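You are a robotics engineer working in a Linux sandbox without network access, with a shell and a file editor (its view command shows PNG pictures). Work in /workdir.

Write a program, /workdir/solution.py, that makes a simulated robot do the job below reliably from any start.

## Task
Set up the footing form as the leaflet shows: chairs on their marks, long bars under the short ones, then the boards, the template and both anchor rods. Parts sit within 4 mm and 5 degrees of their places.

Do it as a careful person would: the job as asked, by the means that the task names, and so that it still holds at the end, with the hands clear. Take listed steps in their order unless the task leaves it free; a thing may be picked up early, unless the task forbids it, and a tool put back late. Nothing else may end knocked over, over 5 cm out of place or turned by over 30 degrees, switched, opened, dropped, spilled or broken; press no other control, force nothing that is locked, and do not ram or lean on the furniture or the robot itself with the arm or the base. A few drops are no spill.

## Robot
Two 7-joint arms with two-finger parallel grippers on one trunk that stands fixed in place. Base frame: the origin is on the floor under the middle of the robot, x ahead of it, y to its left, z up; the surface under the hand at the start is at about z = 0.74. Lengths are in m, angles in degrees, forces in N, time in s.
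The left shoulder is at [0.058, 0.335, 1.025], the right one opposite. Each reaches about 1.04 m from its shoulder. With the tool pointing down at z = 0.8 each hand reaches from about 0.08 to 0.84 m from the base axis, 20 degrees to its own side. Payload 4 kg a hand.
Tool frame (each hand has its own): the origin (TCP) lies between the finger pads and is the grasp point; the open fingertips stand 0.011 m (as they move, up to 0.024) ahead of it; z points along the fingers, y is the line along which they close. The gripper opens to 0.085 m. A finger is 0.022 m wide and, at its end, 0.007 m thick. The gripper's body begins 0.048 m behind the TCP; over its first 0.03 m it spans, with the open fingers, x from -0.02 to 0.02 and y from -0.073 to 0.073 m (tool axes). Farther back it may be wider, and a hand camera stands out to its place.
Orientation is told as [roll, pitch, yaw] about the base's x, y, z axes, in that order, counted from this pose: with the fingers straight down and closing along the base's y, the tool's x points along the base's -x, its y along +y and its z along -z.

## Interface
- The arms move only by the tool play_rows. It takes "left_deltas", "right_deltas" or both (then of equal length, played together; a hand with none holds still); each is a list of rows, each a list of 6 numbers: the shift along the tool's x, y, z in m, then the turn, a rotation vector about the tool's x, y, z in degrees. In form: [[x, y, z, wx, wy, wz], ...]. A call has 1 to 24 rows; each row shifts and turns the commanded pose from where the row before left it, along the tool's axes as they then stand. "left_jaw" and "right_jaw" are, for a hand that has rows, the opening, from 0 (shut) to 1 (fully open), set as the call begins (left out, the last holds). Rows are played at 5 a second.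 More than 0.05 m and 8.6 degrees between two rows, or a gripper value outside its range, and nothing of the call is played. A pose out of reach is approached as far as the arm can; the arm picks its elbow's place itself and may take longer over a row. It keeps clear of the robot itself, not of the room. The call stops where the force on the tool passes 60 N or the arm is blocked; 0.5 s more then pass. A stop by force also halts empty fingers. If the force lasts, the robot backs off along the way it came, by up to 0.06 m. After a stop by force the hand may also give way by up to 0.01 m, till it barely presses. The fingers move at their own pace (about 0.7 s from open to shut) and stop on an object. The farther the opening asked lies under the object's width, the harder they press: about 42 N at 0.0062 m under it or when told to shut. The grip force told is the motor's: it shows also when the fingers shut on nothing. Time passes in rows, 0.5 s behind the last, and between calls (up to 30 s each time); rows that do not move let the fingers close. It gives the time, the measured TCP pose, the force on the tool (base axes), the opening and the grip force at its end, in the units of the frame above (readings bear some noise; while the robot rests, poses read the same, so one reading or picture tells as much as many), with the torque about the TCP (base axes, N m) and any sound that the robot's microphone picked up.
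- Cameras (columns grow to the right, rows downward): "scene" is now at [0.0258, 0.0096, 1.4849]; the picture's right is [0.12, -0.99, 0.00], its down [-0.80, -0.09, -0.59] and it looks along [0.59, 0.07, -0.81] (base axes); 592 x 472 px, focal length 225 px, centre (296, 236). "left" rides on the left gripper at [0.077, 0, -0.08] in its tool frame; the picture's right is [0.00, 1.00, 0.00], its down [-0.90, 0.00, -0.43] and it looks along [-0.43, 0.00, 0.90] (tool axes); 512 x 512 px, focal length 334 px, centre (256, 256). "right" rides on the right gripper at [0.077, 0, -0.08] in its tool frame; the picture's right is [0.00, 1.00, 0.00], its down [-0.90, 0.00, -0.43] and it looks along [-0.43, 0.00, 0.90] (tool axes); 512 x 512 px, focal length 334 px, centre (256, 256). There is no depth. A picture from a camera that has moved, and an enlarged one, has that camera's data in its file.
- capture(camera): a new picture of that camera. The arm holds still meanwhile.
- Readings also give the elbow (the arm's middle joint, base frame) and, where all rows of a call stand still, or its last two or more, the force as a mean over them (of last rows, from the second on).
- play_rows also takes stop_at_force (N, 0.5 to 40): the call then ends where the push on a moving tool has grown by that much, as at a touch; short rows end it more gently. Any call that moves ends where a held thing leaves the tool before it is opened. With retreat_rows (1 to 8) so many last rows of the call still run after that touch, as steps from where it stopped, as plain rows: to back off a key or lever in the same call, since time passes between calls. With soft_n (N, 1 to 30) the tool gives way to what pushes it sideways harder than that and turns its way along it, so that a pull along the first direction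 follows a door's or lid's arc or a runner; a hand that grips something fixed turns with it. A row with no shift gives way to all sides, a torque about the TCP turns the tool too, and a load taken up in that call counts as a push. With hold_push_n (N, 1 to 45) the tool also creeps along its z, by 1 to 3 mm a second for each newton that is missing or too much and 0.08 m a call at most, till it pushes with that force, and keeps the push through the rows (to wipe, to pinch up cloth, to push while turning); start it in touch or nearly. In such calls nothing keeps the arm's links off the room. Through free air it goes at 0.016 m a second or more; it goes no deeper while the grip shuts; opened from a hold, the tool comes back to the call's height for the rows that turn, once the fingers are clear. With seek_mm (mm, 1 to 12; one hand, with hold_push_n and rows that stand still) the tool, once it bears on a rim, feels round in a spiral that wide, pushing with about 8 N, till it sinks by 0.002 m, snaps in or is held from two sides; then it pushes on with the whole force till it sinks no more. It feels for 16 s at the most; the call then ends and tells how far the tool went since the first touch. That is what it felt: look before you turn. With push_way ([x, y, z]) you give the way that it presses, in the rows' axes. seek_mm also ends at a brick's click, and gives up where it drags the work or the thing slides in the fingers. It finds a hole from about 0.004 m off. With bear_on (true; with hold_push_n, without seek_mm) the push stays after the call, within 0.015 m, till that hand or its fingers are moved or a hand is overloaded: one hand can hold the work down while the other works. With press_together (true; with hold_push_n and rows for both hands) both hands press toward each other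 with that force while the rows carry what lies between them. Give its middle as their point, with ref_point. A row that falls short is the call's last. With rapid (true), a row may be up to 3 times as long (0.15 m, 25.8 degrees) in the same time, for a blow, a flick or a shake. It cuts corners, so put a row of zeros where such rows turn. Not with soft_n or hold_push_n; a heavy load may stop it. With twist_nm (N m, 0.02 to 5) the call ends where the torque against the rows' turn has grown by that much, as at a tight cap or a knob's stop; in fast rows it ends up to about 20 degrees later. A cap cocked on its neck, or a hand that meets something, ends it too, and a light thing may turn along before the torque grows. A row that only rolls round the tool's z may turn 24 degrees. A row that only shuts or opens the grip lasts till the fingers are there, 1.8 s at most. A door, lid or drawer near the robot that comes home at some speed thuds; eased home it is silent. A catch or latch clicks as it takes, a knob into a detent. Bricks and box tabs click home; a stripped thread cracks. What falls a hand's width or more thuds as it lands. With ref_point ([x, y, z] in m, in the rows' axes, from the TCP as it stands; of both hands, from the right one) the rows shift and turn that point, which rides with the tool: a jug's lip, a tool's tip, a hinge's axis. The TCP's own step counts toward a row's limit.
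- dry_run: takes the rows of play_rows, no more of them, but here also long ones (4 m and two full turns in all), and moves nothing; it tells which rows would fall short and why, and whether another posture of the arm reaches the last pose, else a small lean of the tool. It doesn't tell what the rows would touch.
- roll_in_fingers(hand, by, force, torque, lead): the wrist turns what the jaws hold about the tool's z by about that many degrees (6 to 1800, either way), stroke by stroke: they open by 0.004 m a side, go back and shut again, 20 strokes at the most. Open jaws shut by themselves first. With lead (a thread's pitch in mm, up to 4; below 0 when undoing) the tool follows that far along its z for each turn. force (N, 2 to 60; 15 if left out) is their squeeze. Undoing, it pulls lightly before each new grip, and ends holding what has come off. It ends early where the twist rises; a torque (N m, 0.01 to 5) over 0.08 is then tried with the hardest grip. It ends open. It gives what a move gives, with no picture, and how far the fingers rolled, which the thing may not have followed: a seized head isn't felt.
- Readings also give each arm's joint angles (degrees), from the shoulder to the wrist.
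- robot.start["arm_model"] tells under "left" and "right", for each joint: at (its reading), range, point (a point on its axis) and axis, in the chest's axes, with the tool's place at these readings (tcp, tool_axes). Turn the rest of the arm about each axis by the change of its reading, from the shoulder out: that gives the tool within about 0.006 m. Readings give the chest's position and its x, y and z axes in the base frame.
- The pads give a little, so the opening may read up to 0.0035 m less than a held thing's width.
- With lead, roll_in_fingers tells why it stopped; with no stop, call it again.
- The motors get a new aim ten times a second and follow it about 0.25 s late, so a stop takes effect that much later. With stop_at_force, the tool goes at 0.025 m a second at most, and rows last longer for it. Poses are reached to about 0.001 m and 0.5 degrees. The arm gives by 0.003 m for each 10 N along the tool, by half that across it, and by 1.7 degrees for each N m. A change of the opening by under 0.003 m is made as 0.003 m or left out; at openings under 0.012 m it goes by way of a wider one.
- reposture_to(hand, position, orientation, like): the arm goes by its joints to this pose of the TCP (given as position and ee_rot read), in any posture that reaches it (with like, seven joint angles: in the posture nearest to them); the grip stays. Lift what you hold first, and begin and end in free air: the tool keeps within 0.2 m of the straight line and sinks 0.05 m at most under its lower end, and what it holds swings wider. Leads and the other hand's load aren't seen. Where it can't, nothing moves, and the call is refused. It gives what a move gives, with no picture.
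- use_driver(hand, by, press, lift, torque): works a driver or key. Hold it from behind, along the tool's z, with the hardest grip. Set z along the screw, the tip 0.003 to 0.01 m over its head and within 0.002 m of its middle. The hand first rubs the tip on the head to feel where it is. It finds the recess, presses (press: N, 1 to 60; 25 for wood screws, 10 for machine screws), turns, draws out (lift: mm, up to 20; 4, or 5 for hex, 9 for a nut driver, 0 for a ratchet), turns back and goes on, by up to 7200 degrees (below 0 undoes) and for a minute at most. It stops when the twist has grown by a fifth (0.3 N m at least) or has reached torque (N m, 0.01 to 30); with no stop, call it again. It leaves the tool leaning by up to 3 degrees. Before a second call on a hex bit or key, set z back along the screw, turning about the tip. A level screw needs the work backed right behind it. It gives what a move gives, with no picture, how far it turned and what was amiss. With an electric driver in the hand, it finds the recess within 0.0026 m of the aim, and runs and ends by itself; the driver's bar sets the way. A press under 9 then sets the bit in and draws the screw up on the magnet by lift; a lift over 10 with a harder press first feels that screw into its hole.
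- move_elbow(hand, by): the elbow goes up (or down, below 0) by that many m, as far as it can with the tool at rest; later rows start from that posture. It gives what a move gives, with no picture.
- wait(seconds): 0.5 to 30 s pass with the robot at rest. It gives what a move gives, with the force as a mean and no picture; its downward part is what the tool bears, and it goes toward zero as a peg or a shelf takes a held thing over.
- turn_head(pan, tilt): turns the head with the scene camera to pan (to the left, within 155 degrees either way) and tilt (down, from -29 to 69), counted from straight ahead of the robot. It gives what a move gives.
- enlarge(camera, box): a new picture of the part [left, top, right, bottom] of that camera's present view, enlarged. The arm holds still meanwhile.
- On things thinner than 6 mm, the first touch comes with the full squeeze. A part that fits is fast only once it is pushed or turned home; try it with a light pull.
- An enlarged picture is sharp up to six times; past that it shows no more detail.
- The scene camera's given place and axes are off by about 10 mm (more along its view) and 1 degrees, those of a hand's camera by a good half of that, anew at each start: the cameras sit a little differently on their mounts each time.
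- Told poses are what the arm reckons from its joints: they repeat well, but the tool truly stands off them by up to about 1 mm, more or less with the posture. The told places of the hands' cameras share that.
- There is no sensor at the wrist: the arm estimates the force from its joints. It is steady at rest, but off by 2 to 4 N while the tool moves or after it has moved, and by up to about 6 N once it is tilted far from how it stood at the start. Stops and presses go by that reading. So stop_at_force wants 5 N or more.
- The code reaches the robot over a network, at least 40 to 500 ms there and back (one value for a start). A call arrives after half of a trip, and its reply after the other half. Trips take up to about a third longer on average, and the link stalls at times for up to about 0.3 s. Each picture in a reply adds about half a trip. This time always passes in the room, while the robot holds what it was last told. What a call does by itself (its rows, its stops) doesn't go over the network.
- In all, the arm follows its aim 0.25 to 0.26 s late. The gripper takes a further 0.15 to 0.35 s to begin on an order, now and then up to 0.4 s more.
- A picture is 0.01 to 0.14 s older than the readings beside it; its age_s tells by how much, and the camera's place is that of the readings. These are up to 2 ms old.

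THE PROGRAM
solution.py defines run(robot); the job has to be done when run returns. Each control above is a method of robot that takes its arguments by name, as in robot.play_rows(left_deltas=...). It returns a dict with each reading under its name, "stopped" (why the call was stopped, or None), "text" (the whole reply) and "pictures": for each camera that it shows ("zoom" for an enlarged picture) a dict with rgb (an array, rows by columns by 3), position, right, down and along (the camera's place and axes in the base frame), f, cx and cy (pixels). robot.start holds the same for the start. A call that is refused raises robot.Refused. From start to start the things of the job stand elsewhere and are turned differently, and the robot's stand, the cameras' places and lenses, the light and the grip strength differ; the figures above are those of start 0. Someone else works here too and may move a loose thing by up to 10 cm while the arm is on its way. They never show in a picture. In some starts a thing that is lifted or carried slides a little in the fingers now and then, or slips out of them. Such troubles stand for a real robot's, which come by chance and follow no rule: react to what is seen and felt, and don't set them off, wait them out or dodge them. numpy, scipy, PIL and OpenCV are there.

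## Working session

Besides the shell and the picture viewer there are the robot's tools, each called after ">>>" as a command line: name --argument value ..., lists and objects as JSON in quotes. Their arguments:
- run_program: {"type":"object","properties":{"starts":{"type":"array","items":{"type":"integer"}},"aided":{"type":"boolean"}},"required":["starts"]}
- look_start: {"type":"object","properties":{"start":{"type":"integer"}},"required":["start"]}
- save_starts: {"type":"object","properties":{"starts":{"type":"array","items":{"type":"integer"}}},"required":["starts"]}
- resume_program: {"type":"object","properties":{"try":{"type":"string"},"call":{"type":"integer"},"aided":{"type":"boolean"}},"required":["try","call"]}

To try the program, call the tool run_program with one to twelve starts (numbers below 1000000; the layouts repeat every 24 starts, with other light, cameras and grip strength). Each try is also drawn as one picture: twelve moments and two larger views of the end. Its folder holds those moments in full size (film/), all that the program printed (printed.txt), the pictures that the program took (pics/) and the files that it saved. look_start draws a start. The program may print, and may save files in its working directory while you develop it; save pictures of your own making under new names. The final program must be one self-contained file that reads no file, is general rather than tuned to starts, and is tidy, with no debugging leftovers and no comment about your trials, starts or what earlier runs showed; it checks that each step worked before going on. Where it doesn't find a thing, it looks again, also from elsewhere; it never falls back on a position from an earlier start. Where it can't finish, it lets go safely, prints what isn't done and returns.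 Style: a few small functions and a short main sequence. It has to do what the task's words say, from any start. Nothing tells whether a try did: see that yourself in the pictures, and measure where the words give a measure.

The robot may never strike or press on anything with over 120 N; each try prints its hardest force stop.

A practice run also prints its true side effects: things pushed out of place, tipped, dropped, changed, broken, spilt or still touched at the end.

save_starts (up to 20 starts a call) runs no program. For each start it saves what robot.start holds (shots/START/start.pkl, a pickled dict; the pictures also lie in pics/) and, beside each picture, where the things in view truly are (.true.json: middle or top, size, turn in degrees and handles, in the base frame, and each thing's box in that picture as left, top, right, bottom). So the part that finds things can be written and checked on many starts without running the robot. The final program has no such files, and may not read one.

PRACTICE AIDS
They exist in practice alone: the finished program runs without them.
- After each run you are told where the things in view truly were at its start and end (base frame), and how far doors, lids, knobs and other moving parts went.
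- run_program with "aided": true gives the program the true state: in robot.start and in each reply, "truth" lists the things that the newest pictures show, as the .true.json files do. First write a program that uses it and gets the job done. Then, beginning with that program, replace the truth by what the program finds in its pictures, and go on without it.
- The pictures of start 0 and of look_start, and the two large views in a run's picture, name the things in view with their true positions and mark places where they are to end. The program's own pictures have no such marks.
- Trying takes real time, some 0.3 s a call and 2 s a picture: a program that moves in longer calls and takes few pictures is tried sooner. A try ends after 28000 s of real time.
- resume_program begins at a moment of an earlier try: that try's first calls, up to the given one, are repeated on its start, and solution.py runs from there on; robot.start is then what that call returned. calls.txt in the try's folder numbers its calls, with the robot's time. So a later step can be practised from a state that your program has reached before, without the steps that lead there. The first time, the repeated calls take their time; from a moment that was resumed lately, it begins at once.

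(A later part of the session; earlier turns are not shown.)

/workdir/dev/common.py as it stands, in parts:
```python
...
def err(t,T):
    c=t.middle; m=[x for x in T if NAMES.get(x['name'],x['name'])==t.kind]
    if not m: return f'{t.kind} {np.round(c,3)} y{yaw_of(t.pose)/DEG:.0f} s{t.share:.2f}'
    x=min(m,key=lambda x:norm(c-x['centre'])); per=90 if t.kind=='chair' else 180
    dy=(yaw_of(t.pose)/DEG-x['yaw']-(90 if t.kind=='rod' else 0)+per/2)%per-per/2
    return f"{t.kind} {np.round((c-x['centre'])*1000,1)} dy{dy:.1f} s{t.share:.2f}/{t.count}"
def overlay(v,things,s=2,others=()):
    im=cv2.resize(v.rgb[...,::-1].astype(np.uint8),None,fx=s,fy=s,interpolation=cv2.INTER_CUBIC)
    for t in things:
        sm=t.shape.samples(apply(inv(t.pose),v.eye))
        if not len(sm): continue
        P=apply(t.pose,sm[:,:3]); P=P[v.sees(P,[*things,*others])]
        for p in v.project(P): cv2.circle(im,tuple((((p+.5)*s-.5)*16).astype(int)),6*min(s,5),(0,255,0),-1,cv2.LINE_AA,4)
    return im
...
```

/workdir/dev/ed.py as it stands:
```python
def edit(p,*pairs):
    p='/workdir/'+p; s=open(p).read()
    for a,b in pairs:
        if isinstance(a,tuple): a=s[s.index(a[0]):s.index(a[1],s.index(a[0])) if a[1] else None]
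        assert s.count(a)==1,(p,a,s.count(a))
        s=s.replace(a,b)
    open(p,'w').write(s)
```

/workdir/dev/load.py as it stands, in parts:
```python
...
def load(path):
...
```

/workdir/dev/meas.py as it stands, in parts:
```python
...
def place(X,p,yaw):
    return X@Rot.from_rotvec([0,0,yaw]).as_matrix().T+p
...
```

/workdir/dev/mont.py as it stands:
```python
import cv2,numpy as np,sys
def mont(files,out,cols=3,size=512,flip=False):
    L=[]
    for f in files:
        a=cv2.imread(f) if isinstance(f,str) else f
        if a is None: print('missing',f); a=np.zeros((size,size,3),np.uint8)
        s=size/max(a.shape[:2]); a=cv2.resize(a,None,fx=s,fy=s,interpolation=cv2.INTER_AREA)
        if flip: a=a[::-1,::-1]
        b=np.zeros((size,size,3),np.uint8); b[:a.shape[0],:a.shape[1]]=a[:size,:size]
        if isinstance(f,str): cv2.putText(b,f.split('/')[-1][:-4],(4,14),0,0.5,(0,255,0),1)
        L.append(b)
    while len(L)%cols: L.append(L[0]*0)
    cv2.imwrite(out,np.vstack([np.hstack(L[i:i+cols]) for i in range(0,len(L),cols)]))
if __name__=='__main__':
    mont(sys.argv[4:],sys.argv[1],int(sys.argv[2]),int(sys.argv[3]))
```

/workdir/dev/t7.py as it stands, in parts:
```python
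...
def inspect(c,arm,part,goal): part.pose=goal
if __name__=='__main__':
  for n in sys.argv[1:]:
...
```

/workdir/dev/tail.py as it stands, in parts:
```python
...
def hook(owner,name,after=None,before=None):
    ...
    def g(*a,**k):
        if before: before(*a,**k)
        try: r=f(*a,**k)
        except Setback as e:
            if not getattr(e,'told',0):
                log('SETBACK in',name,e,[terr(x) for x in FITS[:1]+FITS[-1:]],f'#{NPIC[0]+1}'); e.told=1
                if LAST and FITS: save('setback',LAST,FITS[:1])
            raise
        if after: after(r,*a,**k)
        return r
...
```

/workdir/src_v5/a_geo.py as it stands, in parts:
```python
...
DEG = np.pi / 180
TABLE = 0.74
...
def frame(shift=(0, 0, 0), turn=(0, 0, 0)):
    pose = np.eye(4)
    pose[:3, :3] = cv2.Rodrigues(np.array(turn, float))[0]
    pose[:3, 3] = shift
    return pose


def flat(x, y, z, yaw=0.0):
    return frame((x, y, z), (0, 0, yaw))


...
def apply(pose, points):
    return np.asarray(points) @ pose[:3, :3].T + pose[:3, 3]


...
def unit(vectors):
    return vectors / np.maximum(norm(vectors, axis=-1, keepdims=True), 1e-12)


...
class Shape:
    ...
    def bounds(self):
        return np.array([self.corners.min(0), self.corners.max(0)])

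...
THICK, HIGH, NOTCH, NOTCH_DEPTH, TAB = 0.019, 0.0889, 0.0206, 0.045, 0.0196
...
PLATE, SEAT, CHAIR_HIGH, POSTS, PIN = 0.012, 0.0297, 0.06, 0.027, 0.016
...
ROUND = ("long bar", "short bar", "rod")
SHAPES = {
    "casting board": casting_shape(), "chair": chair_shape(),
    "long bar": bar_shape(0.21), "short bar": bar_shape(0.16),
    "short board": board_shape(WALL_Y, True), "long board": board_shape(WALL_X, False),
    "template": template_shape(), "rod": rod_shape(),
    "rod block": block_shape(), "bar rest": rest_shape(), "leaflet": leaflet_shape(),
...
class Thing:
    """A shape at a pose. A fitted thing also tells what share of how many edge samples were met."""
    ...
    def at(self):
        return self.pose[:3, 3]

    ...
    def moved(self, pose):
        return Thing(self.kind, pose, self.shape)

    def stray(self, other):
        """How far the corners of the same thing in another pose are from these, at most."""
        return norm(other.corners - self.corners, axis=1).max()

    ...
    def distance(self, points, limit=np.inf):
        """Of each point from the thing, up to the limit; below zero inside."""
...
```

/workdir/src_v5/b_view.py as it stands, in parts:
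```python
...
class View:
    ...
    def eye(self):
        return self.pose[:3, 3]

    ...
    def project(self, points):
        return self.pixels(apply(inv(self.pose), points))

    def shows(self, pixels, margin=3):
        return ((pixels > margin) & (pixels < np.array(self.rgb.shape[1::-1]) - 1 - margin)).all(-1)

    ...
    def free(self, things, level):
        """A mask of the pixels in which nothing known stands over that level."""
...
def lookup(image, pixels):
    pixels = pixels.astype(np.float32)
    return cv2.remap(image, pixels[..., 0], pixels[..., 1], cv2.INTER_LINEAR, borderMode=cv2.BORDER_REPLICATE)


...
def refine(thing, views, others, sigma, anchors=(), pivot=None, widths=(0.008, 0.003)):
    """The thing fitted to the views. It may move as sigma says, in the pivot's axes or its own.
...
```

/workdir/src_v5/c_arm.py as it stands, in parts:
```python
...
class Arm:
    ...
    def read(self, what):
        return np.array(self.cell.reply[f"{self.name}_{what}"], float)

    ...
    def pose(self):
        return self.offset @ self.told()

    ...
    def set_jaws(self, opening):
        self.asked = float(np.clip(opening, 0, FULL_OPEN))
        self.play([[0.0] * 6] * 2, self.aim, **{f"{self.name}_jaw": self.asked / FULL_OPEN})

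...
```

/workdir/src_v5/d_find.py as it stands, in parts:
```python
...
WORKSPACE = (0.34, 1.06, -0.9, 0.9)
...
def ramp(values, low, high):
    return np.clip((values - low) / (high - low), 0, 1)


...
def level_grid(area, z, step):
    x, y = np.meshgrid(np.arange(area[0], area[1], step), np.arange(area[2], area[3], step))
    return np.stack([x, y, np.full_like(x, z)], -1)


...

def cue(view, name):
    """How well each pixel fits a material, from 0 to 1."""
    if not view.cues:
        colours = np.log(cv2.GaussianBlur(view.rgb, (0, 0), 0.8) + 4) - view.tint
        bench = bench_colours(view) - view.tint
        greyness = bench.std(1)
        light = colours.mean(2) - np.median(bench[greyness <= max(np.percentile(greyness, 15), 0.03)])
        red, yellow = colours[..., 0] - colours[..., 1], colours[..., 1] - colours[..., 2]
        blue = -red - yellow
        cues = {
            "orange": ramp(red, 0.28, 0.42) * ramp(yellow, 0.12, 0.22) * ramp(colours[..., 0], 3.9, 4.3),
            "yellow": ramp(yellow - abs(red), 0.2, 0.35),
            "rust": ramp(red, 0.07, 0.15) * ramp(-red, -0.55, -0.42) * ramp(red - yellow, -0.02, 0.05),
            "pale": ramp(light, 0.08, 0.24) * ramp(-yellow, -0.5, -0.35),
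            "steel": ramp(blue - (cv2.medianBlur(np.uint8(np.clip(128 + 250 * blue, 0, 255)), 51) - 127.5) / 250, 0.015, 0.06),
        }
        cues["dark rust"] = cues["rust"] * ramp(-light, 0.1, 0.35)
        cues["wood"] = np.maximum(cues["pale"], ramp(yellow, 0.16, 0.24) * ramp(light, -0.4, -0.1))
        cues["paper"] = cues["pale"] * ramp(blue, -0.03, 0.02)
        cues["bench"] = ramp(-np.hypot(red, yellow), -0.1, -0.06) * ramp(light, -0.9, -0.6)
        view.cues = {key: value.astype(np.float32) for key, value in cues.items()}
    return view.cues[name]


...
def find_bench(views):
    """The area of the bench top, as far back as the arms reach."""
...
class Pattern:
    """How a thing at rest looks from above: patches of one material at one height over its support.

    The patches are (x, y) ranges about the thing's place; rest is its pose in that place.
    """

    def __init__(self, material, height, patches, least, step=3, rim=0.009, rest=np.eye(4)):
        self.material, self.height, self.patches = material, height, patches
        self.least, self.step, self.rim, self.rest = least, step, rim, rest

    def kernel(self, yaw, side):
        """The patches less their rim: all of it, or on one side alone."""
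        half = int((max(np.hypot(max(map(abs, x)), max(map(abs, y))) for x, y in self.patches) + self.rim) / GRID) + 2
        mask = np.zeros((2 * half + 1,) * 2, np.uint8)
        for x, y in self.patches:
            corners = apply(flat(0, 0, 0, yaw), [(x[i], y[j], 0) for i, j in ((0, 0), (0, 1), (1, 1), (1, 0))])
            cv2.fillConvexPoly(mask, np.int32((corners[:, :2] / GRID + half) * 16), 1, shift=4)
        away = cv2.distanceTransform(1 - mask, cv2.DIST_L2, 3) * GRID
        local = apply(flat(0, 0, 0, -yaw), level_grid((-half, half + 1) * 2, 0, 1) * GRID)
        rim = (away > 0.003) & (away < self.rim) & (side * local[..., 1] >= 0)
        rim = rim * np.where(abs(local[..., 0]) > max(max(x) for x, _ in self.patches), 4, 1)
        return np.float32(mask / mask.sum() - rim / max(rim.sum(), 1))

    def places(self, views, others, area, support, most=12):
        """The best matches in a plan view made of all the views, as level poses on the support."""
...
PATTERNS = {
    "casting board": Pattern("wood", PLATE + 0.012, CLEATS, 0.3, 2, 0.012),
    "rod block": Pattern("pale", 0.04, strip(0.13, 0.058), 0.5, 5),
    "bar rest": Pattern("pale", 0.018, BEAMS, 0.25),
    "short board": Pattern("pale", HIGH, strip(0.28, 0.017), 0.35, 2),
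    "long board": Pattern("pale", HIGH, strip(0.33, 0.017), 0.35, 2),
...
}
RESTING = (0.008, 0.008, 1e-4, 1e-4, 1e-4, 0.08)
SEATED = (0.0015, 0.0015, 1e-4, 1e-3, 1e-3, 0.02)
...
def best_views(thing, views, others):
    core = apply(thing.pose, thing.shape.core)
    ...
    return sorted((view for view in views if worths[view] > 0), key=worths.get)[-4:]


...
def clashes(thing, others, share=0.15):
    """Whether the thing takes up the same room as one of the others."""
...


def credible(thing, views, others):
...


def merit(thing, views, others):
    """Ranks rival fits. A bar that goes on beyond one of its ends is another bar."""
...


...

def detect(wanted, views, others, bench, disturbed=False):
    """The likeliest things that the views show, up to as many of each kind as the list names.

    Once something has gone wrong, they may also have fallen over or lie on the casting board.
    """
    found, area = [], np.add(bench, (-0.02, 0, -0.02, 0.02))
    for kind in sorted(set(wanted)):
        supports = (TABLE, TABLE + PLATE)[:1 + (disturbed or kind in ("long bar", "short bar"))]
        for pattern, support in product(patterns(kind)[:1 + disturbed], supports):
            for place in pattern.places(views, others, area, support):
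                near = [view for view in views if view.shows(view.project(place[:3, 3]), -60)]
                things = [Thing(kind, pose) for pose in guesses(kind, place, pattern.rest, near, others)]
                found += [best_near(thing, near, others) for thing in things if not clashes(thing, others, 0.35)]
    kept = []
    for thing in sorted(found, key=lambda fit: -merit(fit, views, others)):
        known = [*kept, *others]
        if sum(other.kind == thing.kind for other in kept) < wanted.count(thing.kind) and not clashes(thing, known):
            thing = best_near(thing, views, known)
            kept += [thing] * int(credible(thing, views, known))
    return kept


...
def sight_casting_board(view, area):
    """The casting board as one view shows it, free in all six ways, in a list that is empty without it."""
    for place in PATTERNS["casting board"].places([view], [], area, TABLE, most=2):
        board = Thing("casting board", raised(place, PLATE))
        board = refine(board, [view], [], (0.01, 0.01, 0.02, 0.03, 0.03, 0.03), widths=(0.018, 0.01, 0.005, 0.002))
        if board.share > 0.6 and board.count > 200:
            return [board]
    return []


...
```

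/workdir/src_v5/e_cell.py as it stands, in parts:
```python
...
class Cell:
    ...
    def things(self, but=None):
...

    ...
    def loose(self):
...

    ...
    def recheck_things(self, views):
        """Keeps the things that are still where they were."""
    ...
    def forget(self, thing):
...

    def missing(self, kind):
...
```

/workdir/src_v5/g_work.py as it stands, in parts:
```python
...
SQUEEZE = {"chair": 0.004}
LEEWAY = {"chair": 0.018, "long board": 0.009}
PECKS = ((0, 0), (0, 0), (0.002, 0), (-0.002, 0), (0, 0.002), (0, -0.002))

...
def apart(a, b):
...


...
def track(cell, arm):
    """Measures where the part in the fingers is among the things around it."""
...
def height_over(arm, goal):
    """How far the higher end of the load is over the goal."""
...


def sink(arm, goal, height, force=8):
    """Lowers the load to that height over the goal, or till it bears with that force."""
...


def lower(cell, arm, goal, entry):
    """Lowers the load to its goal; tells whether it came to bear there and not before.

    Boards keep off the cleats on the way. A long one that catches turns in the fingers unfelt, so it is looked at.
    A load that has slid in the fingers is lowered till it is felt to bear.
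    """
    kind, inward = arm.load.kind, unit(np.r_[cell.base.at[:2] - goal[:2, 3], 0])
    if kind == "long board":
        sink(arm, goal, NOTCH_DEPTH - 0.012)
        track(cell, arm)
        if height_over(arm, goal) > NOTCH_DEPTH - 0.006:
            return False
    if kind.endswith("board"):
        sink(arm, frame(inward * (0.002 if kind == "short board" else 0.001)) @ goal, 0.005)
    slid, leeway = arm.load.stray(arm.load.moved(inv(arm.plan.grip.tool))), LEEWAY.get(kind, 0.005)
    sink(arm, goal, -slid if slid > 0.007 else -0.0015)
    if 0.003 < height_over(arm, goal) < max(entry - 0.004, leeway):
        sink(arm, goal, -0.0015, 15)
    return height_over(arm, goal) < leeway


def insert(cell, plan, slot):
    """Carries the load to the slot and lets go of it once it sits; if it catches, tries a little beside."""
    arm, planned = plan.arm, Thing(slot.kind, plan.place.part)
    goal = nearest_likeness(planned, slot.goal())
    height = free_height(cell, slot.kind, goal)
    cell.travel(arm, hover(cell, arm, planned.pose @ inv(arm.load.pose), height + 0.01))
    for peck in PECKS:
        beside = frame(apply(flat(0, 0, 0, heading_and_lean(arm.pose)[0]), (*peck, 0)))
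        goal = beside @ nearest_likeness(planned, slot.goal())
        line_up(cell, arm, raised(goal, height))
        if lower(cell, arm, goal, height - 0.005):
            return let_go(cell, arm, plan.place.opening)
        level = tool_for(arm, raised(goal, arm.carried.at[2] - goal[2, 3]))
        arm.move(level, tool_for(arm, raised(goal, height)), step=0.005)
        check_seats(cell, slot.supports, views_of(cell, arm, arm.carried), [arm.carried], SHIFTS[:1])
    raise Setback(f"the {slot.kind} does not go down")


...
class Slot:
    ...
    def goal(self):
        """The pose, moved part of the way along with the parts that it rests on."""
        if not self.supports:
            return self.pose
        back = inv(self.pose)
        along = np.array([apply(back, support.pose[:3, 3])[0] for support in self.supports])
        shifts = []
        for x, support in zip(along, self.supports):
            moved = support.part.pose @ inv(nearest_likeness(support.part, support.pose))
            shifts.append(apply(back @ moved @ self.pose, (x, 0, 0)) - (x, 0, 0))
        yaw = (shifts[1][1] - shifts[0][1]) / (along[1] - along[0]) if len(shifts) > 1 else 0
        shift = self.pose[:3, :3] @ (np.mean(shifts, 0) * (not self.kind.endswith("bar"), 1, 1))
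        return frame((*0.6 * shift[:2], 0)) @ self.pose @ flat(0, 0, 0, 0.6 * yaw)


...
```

```bash
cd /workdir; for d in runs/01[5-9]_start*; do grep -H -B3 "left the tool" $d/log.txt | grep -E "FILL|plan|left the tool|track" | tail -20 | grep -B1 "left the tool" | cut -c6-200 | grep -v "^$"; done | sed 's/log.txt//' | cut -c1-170
```

```text
015_start75/-[712s c480]  plan short bar [ 0.924 -0.524  0.746] r 17.9 g[ 3. 18.] [c15.0 lean55 tw45 L0.698 o65] [c0.1 lean55 tw-44 L0.484 o31]
015_start75/:[722s c485]    play failed right stopped in row 2 (right hand): the held thing left the tool; the commanded pose is now the measured one [0.0103 0.0201] [-20
015_start82/-[480s c295]  plan short bar [ 0.866 -0.451  0.746] r 14.3 g[-6. 22.] [c12.9 lean35 tw61 L0.713 o49] [c0.0 lean35 tw-42 L0.599 o31]
015_start82/:[493s c302]    play failed right stopped in row 1 (right hand): the held thing left the tool; the commanded pose is now the measured one [0.0015 0.0025] [-20
015_start82/-[792s c485]  plan long board [0.694 0.377 0.74 ] l 20.7 g[-34.  95.] [c4.9 lean45 tw-3 L0.384 o27] [c13.4 lean45 tw-83 L0.726 o37]
015_start82/:[804s c492]    play failed left stopped in row 1 (left hand): the held thing left the tool; the commanded pose is now the measured one [0.0014 0.0017] [  2.7
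015_start82/:[805s c493]    play failed left stopped in row 1 (left hand): the held thing left the tool; the commanded pose is now the measured one [0.138  0.0017] [  0.5
015_start86/-[187s c86]  plan chair [ 0.832 -0.463  0.74 ] r 0.4 g[-4. 46.] [c0.0 lean35 tw13 L0.608 o45] [c0.0 lean35 tw-34 L0.643 o45]
015_start86/:[202s c93]    play failed right stopped in row 3 (right hand): the held thing left the tool; the commanded pose is now the measured one [0.0009 0.0035] [ -8.
015_start86/-[772s c438]  plan long bar [ 0.603 -0.272  0.758] r 3.5 g[-1. 22.] [c2.5 lean18 tw8 L0.479 o21] [c0.0 lean15 tw-25 L0.621 o31]
015_start86/:[785s c444]    play failed right stopped in row 2 (right hand): the held thing left the tool; the commanded pose is now the measured one [0.0009 0.0025] [ 21
015_start86/-[1155s c690]  plan long bar [0.696 0.028 0.788] l 2.0 g[-1. 22.] [c0.0 lean15 tw29 L0.639 o31] [c1.0 lean15 tw5 L0.592 o31]
015_start86/:[1174s c699]    play failed left stopped in row 3 (left hand): the held thing left the tool; the commanded pose is now the measured one [0.0008 0.0023] [-23.
015_start86/:[1175s c700]    play failed left stopped in row 1 (left hand): the held thing left the tool; the commanded pose is now the measured one [0.2085 0.0039] [-23.
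015_start86/-[1576s c950]  plan long bar [ 0.693 -0.073  0.772] r 0.0 g[-4. 17.] [c0.0 lean8 tw-24 L0.651 o31] [c0.0 lean15 tw-25 L0.618 o31]
015_start86/:[1590s c957]    play failed right stopped in row 4 (right hand): the held thing left the tool; the commanded pose is now the measured one [0.0005 0.0017] [ 4
018_start106/-[341s c203]  plan long bar [ 0.601 -0.337  0.758] r 1.1 g[-4. 17.] [c0.0 lean15 tw-2 L0.461 o31] [c1.1 lean18 tw70 L0.670 o31]
018_start106/:[353s c210]    play failed right stopped in row 1 (right hand): the held thing left the tool; the commanded pose is now the [0.0015 0.0055] [ 10.8  39.5  17
018_start106/-[904s c519]  plan short board [0.701 0.238 0.74 ] l 0.0 g[-3. 87.] [c0.0 lean15 tw8 L0.577 o37] [c0.0 lean15 tw21 L0.588 o37]
018_start106/:[916s c526]    play failed left stopped in row 1 (left hand): the held thing left the tool; the commanded pose is now the  [0.0832 0.0017] [  1.5  45.  -13.
019_start102/-[1315s c693]  plan long board [0.621 0.66  0.74 ] l 1.1 g[-4. 87.] [c0.0 lean25 tw-9 L0.524 o37] [c1.0 lean25 tw-81 L0.685 o37]
019_start102/:[1332s c701]    play failed left stopped in row 3 (left hand): the held thing left the tool; the commanded pose is now the  [0.0017 0.004 ] [-53.3  36.8 -37
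019_start107/-[431s c290]  plan short bar [ 0.577 -0.17   0.759] l 0.2 g[-4. 17.] [c0.2 lean15 tw53 L0.673 o31] [c0.0 lean15 tw13 L0.534 o31]
019_start107/:[446s c300]    play failed left stopped in row 6 (left hand): the held thing left the tool; the commanded pose is now the  [0.1323 0.0444] [ 12.5  45.2 -33.
019_start111/-[655s c320]  plan chair [ 0.549 -0.36   0.74 ] r 1.3 g[-4. 46.] [c1.2 lean25 tw105 L0.510 o45] [c0.0 lean25 tw-47 L0.658 o45]
019_start111/:[674s c329]    play failed right stopped in row 13 (right hand): the held thing left the tool; the commanded pose is now th [0.1257 0.3394] [48.2 39.7 18.4 
019_start113/-[164s c83]  plan chair [ 0.484 -0.366  0.74 ] l 0.8 g[-5. 45.] [c0.1 lean45 tw-48 L0.653 o45] [c0.0 lean45 tw19 L0.457 o45]
019_start113/:[181s c92]    play failed left stopped in row 22 (left hand): the held thing left the tool; the commanded pose is now the [0.0245 0.0716] [ 34.3  34.2  19.4
019_start96/-[368s c251]  plan long bar [ 0.584 -0.217  0.759] r 0.8 g[-7. 17.] [c0.2 lean35 tw-19 L0.362 o31] [c0.2 lean35 tw65 L0.668 o31]
019_start96/:[378s c258]    play failed right stopped in row 1 (right hand): the held thing left the tool; the commanded pose is now the [0.0006 0.0025] [ 33.5  38.9  20.
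019_start96/-[1223s c842]  plan template [0.651 0.59  0.74 ] l 0.5 g[-3. 28.] [c0.1 lean15 tw-54 L0.593 o56] [c0.4 lean15 tw-79 L0.609 o56]
019_start96/:[1234s c850]    play failed left stopped in row 1 (left hand): the held thing left the tool; the commanded pose is now the  [0.103  0.0017] [-55.4  67.6 -62.
019_start96/-[1344s c937]  plan rod [ 0.572 -0.399  0.756] l 0.7 g[42.  9.] [c0.2 lean41 tw8 L0.656 o31] [c0.5 lean42 tw-67 L0.665 o31]
019_start96/:[1357s c946]    play failed left stopped in row 4 (left hand): the held thing left the tool; the commanded pose is now the  [0.0594 0.0025] [ 40.7  64.  -52.
```

```bash
cd /workdir; for d in runs/019_start*; do echo "== $d"; grep -E "SETBACK|ASIDE|NOT DOWN|not filled|PUT AWAY" $d/log.txt | cut -c1-110 | sed 's/SETBACK in//' | awk '{$1="";print}' | cut -c1-75 | head -7; done
```

```text
== runs/019_start100
 c323] ASIDE rod
 c347] not filled short board
 c347] ASIDE rod
 c373] not filled short board
 c516] inspect the chair seems to have been pushed from its place ['casting
== runs/019_start102
 c332] ASIDE rod
 c360] not filled short board
 c426] not filled short board
 c487] NOT DOWN [-0.1 -2. 35.9] [ 1.6 -2.5 2.1]
 c500] NOT DOWN [-0. 0.6 39.6] [-1.1 -1.3 5.9]
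 c509] NOT DOWN [-0.1 0. 42. ] [-1.4 0.1 -1.9]
 c519] NOT DOWN [-0.8 -3.7 35.4] [-0.8 -3.3 2.6]
== runs/019_start104
 c144] not filled chair
 c180] recheck the chair is not where it should be ['bar rest [ 0.589 -0.20
 c425] ASIDE rod
 c451] not filled short board
 c451] ASIDE rod
 c475] not filled short board
 c572] NOT DOWN [ 0.3 0.3 40.3] [-1.2 -0.9 -5. ]
== runs/019_start107
 c300] insert the left arm did not get there ['bar rest [ 0.578 -0.19 0.751
 c347] look_round not all parts are to be seen ['bar rest [ 0.578 -0.19 0.7
 c422] ASIDE short bar
 c422] set_aside there is no way to move the short bar ['casting board [-0.
 c468] ASIDE short bar
 c468] set_aside there is no way to move the short bar ['casting board [-0.
 c512] ASIDE short bar
== runs/019_start111
 c78] look_round not all parts are to be seen ['casting board [-7.4 0.9 14.
 c124] look_round not all parts are to be seen ['casting board [-7.4 0.9 14
 c235] recheck the long bar is not where it should be ['rod block [ 0.74 -0
 c329] insert the right arm did not get there ['bar rest [ 0.57 -0.207 0.75
 c408] fill no chair is to be seen ['casting board [ 0.1 0.5 -1.1] dy-0.2 s
 c457] ASIDE chair
 c457] set_aside there is no way to move the chair ['casting board [ 0.1 0.
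== runs/019_start113
 c92] insert the left arm did not get there ['chair [ 0.2 0.1 -0. ] dy0.6 s
 c141] look_round not all parts are to be seen ['chair [-165.8 -22.9 -0. ] 
 c271] fill no chair is to be seen ['casting board [ 0.3 -0.5 -1.1] dy-0.7 
 c319] fill no chair is to be seen ['casting board [ 0.3 -0.5 -1.1] dy-0.7 
 c363] fill no chair is to be seen ['casting board [ 0.3 -0.5 -1.1] dy-0.7 
 c409] fill no chair is to be seen ['casting board [ 0.3 -0.5 -1.1] dy-0.7 
 c454] fill no chair is to be seen ['casting board [ 0.3 -0.5 -1.1] dy-0.7 
== runs/019_start114
 c41] look_round the left camera does not show the casting board ['casting 
 c255] not filled chair
 c405] ASIDE rod
 c428] not filled short board
 c525] NOT DOWN [-1.8 -3. 36.3] [-0.1 -4.8 6.3]
 c528] insert the short board seems to have been pushed from its place ['lo
 c528] PUT AWAY long board
== runs/019_start116
 c7] look_round the casting board is not in view ['casting board [ 45.3 256
 c16] look_round the casting board is not in view ['casting board [ 45.3 25
 c25] look_round the casting board is not in view ['casting board [ 45.3 25
 c34] look_round the casting board is not in view ['casting board [ 45.3 25
 c43] look_round the casting board is not in view ['casting board [ 45.3 25
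 c52] look_round the casting board is not in view ['casting board [ 45.3 25
 c61] look_round the casting board is not in view ['casting board [ 45.3 25
== runs/019_start117
 c327] ASIDE rod
 c349] not filled short board
 c349] ASIDE rod
 c373] not filled short board
 c499] NOT DOWN [-0.4 1.7 34.6] [1.2 2.3 1. ]
== runs/019_start119
 c88] recheck the chair is not where it should be ['chair [ 1.6 0. -0. ] dy
 c394] ASIDE rod
 c416] not filled short board
 c416] ASIDE rod
 c431] pick_up the fingers did not close on the rod ['rod block [ 0.757 -0.
 c475] ASIDE rod
 c496] not filled short board
== runs/019_start96
 c208] not filled chair
 c258] pick_up the long bar did not come up ['rod block [ 0.759 -0.196 0.76
 c434] ASIDE rod
 c456] not filled short board
 c543] NOT DOWN [-0.5 -2.2 33.9] [-0.8 -2.5 0.7]
 c593] NOT DOWN [-0.6 3.1 33.9] [-2. 4.6 2.1]
 c605] NOT DOWN [-0.9 -1.1 40.6] [-0.1 -0.2 -3. ]
== runs/019_start98
 c316] ASIDE rod
 c339] not filled short board
 c339] ASIDE rod
 c363] not filled short board
 c459] NOT DOWN [-0.6 -1.3 28.2] [ 0.8 0.7 -0.5]
 c462] insert the short board seems to have been pushed from its place ['lo
 c462] PUT AWAY long board
```

```bash
cd /workdir; cat > dev/t23.py <<'E'
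exec(open('dev/load.py').read())
c,vs,T=load(sys.argv[1]); ims=[]
for i in map(int,sys.argv[2].split(',')):
    v=vs[i]; row=[v.rgb[...,::-1].astype(np.uint8)]+[cv2.cvtColor(np.uint8(cue(v,m)*255),cv2.COLOR_GRAY2BGR) for m in sys.argv[3:]]
    ims.append(np.hstack([cv2.resize(x,(400,360),interpolation=cv2.INTER_AREA) for x in row]))
cv2.imwrite('/tmp/crop.jpg',np.vstack(ims)); print(len(vs),[v.rgb.shape for v in vs[:4]])
E
ls runs/019_start107/data*; python3 dev/t23.py runs/019_start107/data2.pkl 1,-1 wood "dark rust" steel
```

```text
runs/019_start107/data0.pkl
runs/019_start107/data1.pkl
runs/019_start107/data10.pkl
runs/019_start107/data11.pkl
runs/019_start107/data12.pkl
runs/019_start107/data13.pkl
runs/019_start107/data14.pkl
runs/019_start107/data15.pkl
runs/019_start107/data16.pkl
runs/019_start107/data17.pkl
runs/019_start107/data18.pkl
runs/019_start107/data19.pkl
runs/019_start107/data2.pkl
runs/019_start107/data3.pkl
runs/019_start107/data4.pkl
runs/019_start107/data5.pkl
runs/019_start107/data6.pkl
runs/019_start107/data7.pkl
runs/019_start107/data8.pkl
runs/019_start107/data9.pkl
16 [(472, 592, 3), (472, 592, 3), (472, 592, 3), (512, 512, 3)]
```

View /tmp/crop.jpg

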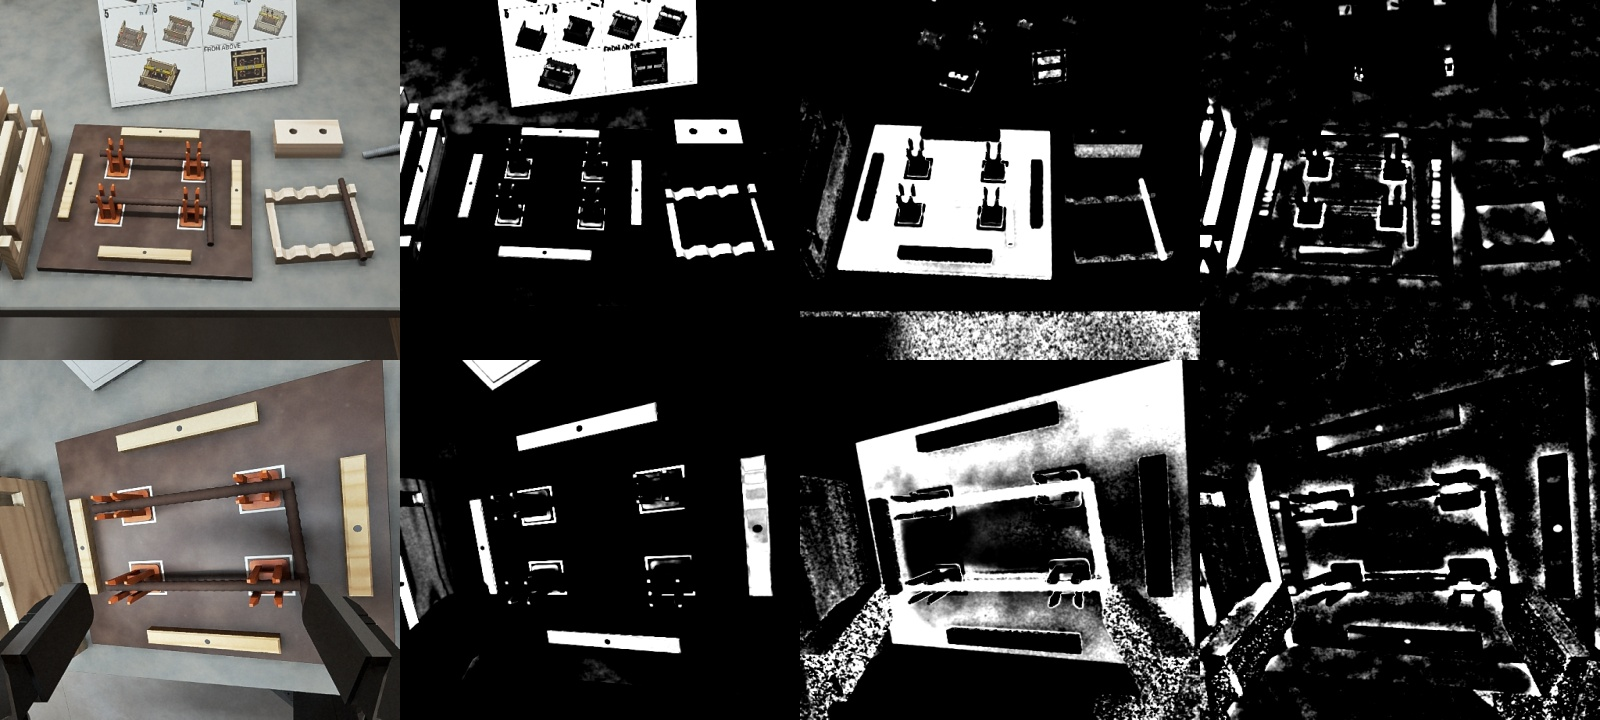

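```bash
cd /workdir; cat > /tmp/e.py <<'E'
exec(open('dev/ed.py').read())
edit('src/d_find.py',
('''    The patches are (x, y) ranges about the thing's place; rest is its pose in that place.
    """

    def __init__(self, material, height, patches, least, step=3, rim=0.009, rest=np.eye(4)):
        self.material, self.height, self.patches = material, height, patches
        self.least, self.step, self.rim, self.rest = least, step, rim, rest
''','''    The patches are (x, y) ranges about the thing's place; rest is its pose in that place.
    None of the material shows in a rim around the patches, nor in the hollow between them.
    """

    def __init__(self, material, height, patches, least, step=3, rim=0.009, hollow=(0, 0), rest=np.eye(4)):
        self.material, self.height, self.patches = material, height, patches
        self.least, self.step, self.rim, self.hollow, self.rest = least, step, rim, hollow, rest
'''),
('''        return np.float32(mask / mask.sum() - rim / max(rim.sum(), 1))
''','''        hollow = (abs(local[..., :2]) < self.hollow).all(2)
        return np.float32(mask / mask.sum() - rim / max(rim.sum(), 1) - hollow / max(hollow.sum(), 1))
'''),
('CLEATS, 0.3, 2, 0.012)','CLEATS, 0.2, 2, 0.012, (0.135, 0.11))'),
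('area, TABLE, most=2)','area, TABLE, most=4)'),
)
E
python3 /tmp/e.py; cat > dev/t24.py <<'E'
exec(open('dev/load.py').read())
for p in sys.argv[1:]:
    c,vs,T=load(p); out=[]
    for v in vs[:3]:
        t0=time.time(); P=PATTERNS["casting board"].places([v],[],WORKSPACE,TABLE,most=4)
        out.append([int(norm(q[:2,3]-c.base.at[:2])*1000) for q in P])
    print(p[-22:],out,len(sight_casting_board(vs[1],WORKSPACE)))
E
dev/par.sh dev/t24.py $(cat dev/surveys.txt) runs/019_start114/data1.pkl
```

```text
runs/012_start24 [[], [0, 35, 313, 312], [188]] 1
runs/013_start50 [[], [0, 34, 287, 119], []] 1
runs/013_start52 [[], [1, 312, 35, 36], []] 1
runs/011_start30 [[], [0, 36, 35, 124], [122, 0]] 1
runs/013_start56 [[], [0, 36, 36, 89], [1, 137]] 1
runs/013_start58 [[312, 451], [0, 310, 172, 35], []] 1
runs/013_start60 [[], [0, 35, 313, 35], [1, 136]] 1
runs/009_start38 [[428], [1, 287, 36, 75], []] 1
runs/014_start64 [[], [0, 35, 34, 76], [286, 123]] 1
runs/014_start66 [[315, 313], [0, 311, 36, 36], []] 1
runs/014_start68 [[], [1, 287, 35, 35], []] 1
runs/014_start70 [[], [1, 36, 286, 34], []] 1
019_start114/data1.pkl [[0, 34, 315, 312], [0, 36, 35, 147], []] 1
runs/012_start25 [[], [0, 311, 35, 36], [271, 587, 589]] 1
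runs/013_start51 [[312], [0, 124, 36, 37], [588, 601]] 1
runs/013_start53 [[], [1, 311, 35, 36], [130]] 1
runs/013_start55 [[], [0, 36, 312, 128], []] 1
runs/013_start57 [[312, 314], [0, 34, 35, 150], []] 1
runs/013_start59 [[], [0, 36, 312], []] 1
runs/014_start61 [[], [0, 313, 36, 311], []] 1
runs/014_start63 [[], [0, 311, 36, 35], [149]] 1
runs/014_start65 [[], [1, 312, 36, 36], [159]] 1
runs/014_start67 [[], [0, 312, 35, 32], [144, 35]] 1
runs/014_start69 [[], [1, 311, 35, 36], [264]] 1
runs/014_start71 [[], [0, 35, 313], []] 1
```

```bash
cd /workdir; cat > /tmp/e.py <<'E'
exec(open('dev/ed.py').read())
edit('src/g_work.py',
(('def lower(cell, arm, goal, entry):','def insert('),'''def slide_home(cell, arm, goal):
    """Starts a long board in the notches and loosens the fingers; tells whether it slid down out of them.

    Held fast, it would catch at one end and turn in the fingers unfelt.
    """
    sink(arm, goal, NOTCH_DEPTH - 0.006)
    arm.set_jaws(THICK + 0.004)
    cell.robot.wait(seconds=1)
    arm.set_jaws(THICK - 0.008)
    if arm.holding:
        track(cell, arm)
    return not arm.holding


def lower(cell, arm, goal, entry):
    """Lowers the load to its goal; tells whether it came to bear there and not before.

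    A short board keeps off its cleat on the way. A load that has slid in the fingers goes on till it is felt to bear.
    """
    kind = arm.load.kind
    if kind == "long board":
        return slide_home(cell, arm, goal)
    if kind == "short board":
        sink(arm, frame(0.002 * unit(np.r_[cell.base.at[:2] - goal[:2, 3], 0])) @ goal, 0.005)
    slid, leeway = arm.load.stray(arm.load.moved(inv(arm.plan.grip.tool))), 0.018 if kind == "chair" else 0.005
    sink(arm, goal, -slid if slid > 0.007 else -0.0015)
    if 0.003 < height_over(arm, goal) < max(entry - 0.004, leeway):
        sink(arm, goal, -0.0015, 15)
    return height_over(arm, goal) < leeway


'''),
('''LEEWAY = {"chair": 0.018, "long board": 0.009}
''',''),
('''        return frame((*0.6 * shift[:2], 0)) @ self.pose @ flat(0, 0, 0, 0.6 * yaw)''','''        return frame((*0.75 * shift[:2], 0)) @ self.pose @ flat(0, 0, 0, 0.75 * yaw)'''),
)
edit('src/d_find.py',
('''def cue(view, name):''','''def over_surroundings(values):
    """By how much each value of a picture exceeds the median around it."""
    return values - (cv2.medianBlur(np.uint8(np.clip(128 + 60 * values, 0, 255)), 51) - 127.5) / 60


def cue(view, name):'''),
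('''        cues["paper"]''','''        cues["timber"] = np.maximum(cues["pale"], ramp(yellow - red, 0.0, 0.06) * ramp(yellow, 0.1, 0.16))
        cues["shaded rust"] = cues["rust"] * ramp(-over_surroundings(light), 0.08, 0.3)
        cues["paper"]'''),
('''ramp(blue - (cv2.medianBlur(np.uint8(np.clip(128 + 250 * blue, 0, 255)), 51) - 127.5) / 250, 0.015, 0.06)''','''ramp(over_surroundings(4 * blue), 0.06, 0.24)'''),
)
E
python3 /tmp/e.py; python3 dev/t23.py runs/019_start107/data2.pkl 1,-1 timber "shaded rust" steel; cp /tmp/crop.jpg /tmp/a.jpg; ls runs/019_start102/data*| wc -l;  python3 dev/t23.py runs/019_start102/data6.pkl 2,3 timber "shaded rust" steel; python3 -c "
import cv2,numpy as np
cv2.imwrite('/tmp/crop.jpg',cv2.resize(np.vstack([cv2.imread('/tmp/a.jpg'),cv2.imread('/tmp/crop.jpg')]),None,fx=.8,fy=.8,interpolation=cv2.INTER_AREA))"
```

```text
16 [(472, 592, 3), (472, 592, 3), (472, 592, 3), (512, 512, 3)]
20
16 [(472, 592, 3), (472, 592, 3), (472, 592, 3), (512, 512, 3)]
```

View /tmp/crop.jpg

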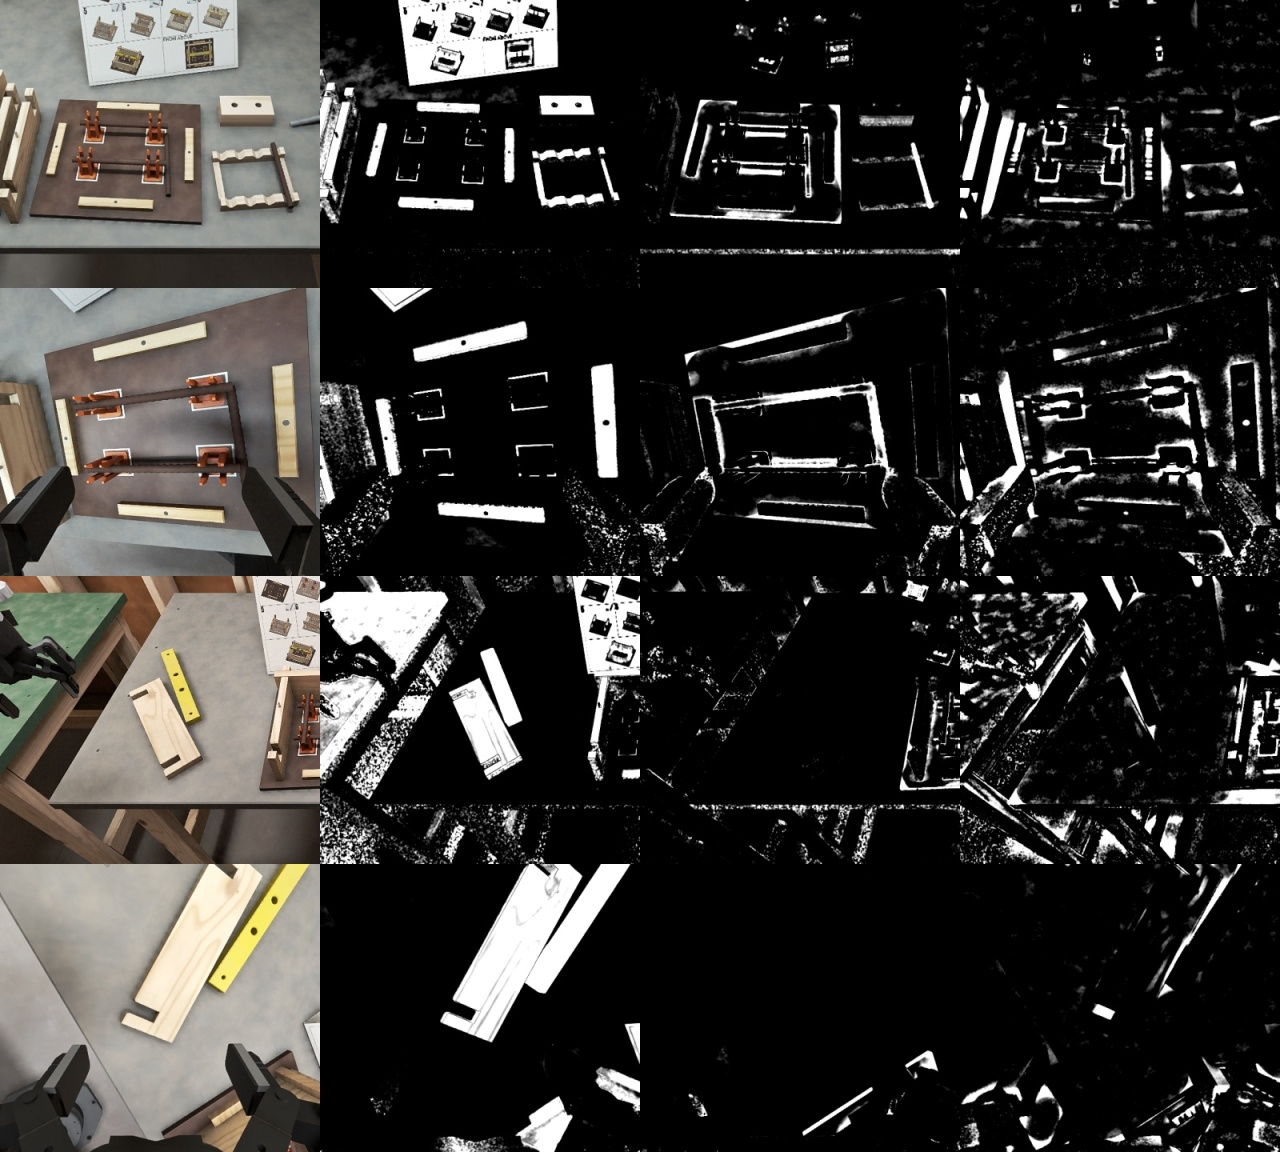

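```bash
cd /workdir; cat > /tmp/e.py <<'E'
exec(open('dev/ed.py').read())
edit('src/d_find.py',
(('def over_surroundings','def cue('),''),
('''ramp(over_surroundings(4 * blue), 0.06, 0.24),
''','''ramp(blue - blue_around, 0.015, 0.06),
'''),
('''        blue = -red - yellow
''','''        blue = -red - yellow
        blue_around = (cv2.medianBlur(np.uint8(np.clip(128 + 250 * blue, 0, 255)), 51) - 127.5) / 250
'''),
('''        cues["shaded rust"] = cues["rust"] * ramp(-over_surroundings(light), 0.08, 0.3)
''','''        rust_light = cv2.blur(cues["rust"] * light, (61, 61)) / (cv2.blur(cues["rust"], (61, 61)) + 0.01)
        cues["darker rust"] = cues["rust"] * ramp(rust_light - light, 0.03, 0.2)
'''),
('''def detect(wanted''','''def evidence(view, kind, others):
    """How each pixel speaks for (1) or against (-1) an unknown thing of that kind; 0 where a known one stands."""
    on_bench, on_plate = TUMBLED_CUES.get(PATTERNS[kind].material, [PATTERNS[kind].material] * 2)
    bench, either = view.free(others, TABLE), view.free(others, TABLE + PLATE + 0.002)
    return bench * (2 * cue(view, on_bench) - 1) + (either - bench) * (2 * cue(view, on_plate) - 1)


def support(images, points):
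    """The mean evidence of the views at the points; few views count for less."""
    values = np.array([lookup(image, view.project(points)) for view, image in images])
    return values.sum(0) / ((values != 0).sum(0) + 1.5)


def climb(kind, seeds, images):
    """The thing in the pose with the most support, out of many random ones through the seed points."""
    chance, shape, count = np.random.default_rng(0), SHAPES[kind], 3000
    middle = shape.bounds.mean(0)
    body = chance.permutation(shape.core - middle)[:100]
    radii = np.sqrt((body ** 2).sum(1, keepdims=True) - body ** 2).max(0)
    turns = Rotation.from_euler("xyz", chance.uniform(-1, 1, (count, 3)) * (np.pi, 0.3, np.pi))
    places = chance.choice(seeds, count) - turns.apply(chance.choice(body, count))
    for step, kept in zip(np.geomspace(0.012, 0.001, 16), np.geomspace(300, 6, 16).astype(int)):
        points = body @ turns.inv().as_matrix() + places[:, None]
        sunk = np.maximum(TABLE + 0.002 - points[..., 2], 0).max(1)
        scores = (support(images, points).mean(1) - 20 * sunk).reshape(count, -1)
        best = np.arange(count) * scores.shape[1] + scores.argmax(1)
        best = best[np.argsort(-scores.max(1))[:kept]].repeat(8)
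        steps = chance.normal(0, step, (2, len(best), 3)) * (np.arange(len(best)) % 8 > 0)[:, None]
        turns, places = turns[best] * Rotation.from_rotvec(0.7 * steps[0] / radii), places[best] + steps[1] / 2
        count = len(best) // 8
    return Thing(kind, frame(places[0], turns[0].as_rotvec()) @ frame(-middle))


def upright(thing):
    """A round thing, or a template, has the same look in poses of which this is the plainest."""
    rolls = np.arange(0, 360, 1 if thing.kind in ROUND else 180 if thing.kind == "template" else 360)
    middle = frame(thing.shape.bounds.mean(0))
    thing.pose = max((thing.pose @ middle @ frame(turn=(roll * DEG, 0, 0)) @ inv(middle) for roll in rolls),
                     key=lambda pose: pose[2, 2])
    return thing


def tumbled(kind, views, others, area):
    """Fits of a thing that may lie any way up, at the few places where most of its material is unaccounted for."""
    images = [(view, evidence(view, kind, others)) for view in views]
    grid = np.vstack([level_grid(area, TABLE + z, 0.004) for z in (0.006, 0.018, 0.03, 0.045, 0.06, 0.08, 0.1)])
    scores = support(images, grid)
    seeds, fits = grid[scores > max(0.45 * scores.max(), 0.05)], []
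    while len(seeds) > 8 and len(fits) < 6:
        near = [(view, image) for view, image in images if view.shows(view.project(seeds)).any()]
        guess = climb(kind, seeds, near)
        seeds = seeds[norm(seeds - guess.middle, axis=1) > 0.02]
        seeds = seeds[guess.distance(seeds, 0.03) > 0.015]
        middle = frame(guess.shape.bounds.mean(0))
        for flip in (0, np.pi):
            thing = upright(guess.moved(guess.pose @ middle @ frame(turn=(0, flip, 0)) @ inv(middle)))
            fits.append(loosely_fitted(thing, views, others))
    return fits


def loosely_fitted(thing, views, others):
    """The thing fitted to the views that show it best, free in all six ways."""
    best, sizes = best_views(thing, views, others), np.ptp(thing.shape.bounds, axis=0)
    turns = 0.01 / np.sqrt(sizes @ sizes - sizes ** 2) * (0.001 if thing.kind in ROUND else 1, 1, 1)
    pivot = thing.pose @ frame(thing.shape.bounds.mean(0))
    return refine(thing, best, others, (0.008, 0.005, 0.005, *turns), (), pivot, (0.008, 0.004, 0.002)) if best else thing


def detect(wanted'''),
('''RESTING = (''','''TUMBLED_CUES = {"pale": ("timber", "timber"), "dark rust": ("dark rust", "darker rust")}
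RESTING = ('''),
)
E
python3 /tmp/e.py; cat > dev/t25.py <<'E'
exec(open('dev/load.py').read())
# general search on saved surveys: args path:kind
def crops(t,vs,others,n=4,size=300):
    ims=[]; R=max(np.ptp(t.shape.bounds,axis=0).max()*0.62,0.05)
    for v in best_views(t,vs,others)[::-1][:n]:
        h=int(R*v.focal/norm(v.eye-t.middle)); im=overlay(v,[t],2,others)
        ims.append(cv2.resize(cv2.getRectSubPix(im,(4*h,4*h),tuple(map(float,v.project(t.middle)*2))),(size,size),interpolation=cv2.INTER_AREA))
    return np.hstack(ims+[np.zeros((size,size,3),np.uint8)]*(n-len(ims)))
if __name__=='__main__':
  rows=[]
  for a in sys.argv[1:]:
    p,kind=a.split(':'); kind=kind.replace('_',' '); c,vs,T=load(p); c.bench=find_bench(vs[:3]); c.recheck_things(vs)
    for t in [t for t in c.loose() if t.kind==kind and (t.fallen or abs(t.at[2]-TABLE)>0.012 and not 'bar' in kind or apart(t,c.base)<0.02)]: c.forget(t)
    t0=time.time(); F=tumbled(kind,vs,c.things(),c.bench); print(a,'missing',c.missing(kind),f'{time.time()-t0:.1f}s')
    F.sort(key=lambda f:-merit(f,vs,c.things()))
    for f in F[:4]: print('   ',err(f,T),'up',f.pose[2,:3].round(2),'cred',credible(f,vs,c.things()),'clash',clashes(f,c.things()))
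    if F: rows.append(crops(F[0],vs,c.things(),2))
  if len(rows)%2: rows.append(rows[0]*0)
  cv2.imwrite('/tmp/crop.jpg',np.vstack([np.hstack(rows[i:i+2]) for i in range(0,len(rows),2)]))
E
python3 dev/t25.py runs/019_start107/data2.pkl:short_bar runs/019_start111/data6.pkl:chair runs/019_start113/data3.pkl:chair runs/019_start102/data6.pkl:long_board runs/019_start102/data3.pkl:long_board runs/019_start102/data12.pkl:long_board
```

```text
Traceback (most recent call last):
  File "/workdir/dev/t25.py", line 12, in <module>
    p,kind=a.split(':'); kind=kind.replace('_',' '); c,vs,T=load(p); c.bench=find_bench(vs[:3]); c.recheck_things(vs)
                                                                                                 ~~~~~~~~~~~~~~~~^^^^
  File "/workdir/src/e_cell.py", line 164, in recheck_things
    if fit.confirmed and (thing in placed or credible(fit, views, self.things(but=thing))):
                                             ~~~~~~~~^^^^^^^^^^^^^^^^^^^^^^^^^^^^^^^^^^^^
  File "/workdir/src/d_find.py", line 258, in credible
    share, covered = {"orange": (0.6, 0.7), "yellow": (0.6, 0.6), "dark rust": (0.6, 0.6), "steel": (0.72, 0.15),
                     ~~~~~~~~~~~~~~~~~~~~~~~~~~~~~~~~~~~~~~~~~~~~~~~~~~~~~~~~~~~~~~~~~~~~~~~~~~~~~~~~~~~~~~~~~~~~
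KeyError: 'wood'
```

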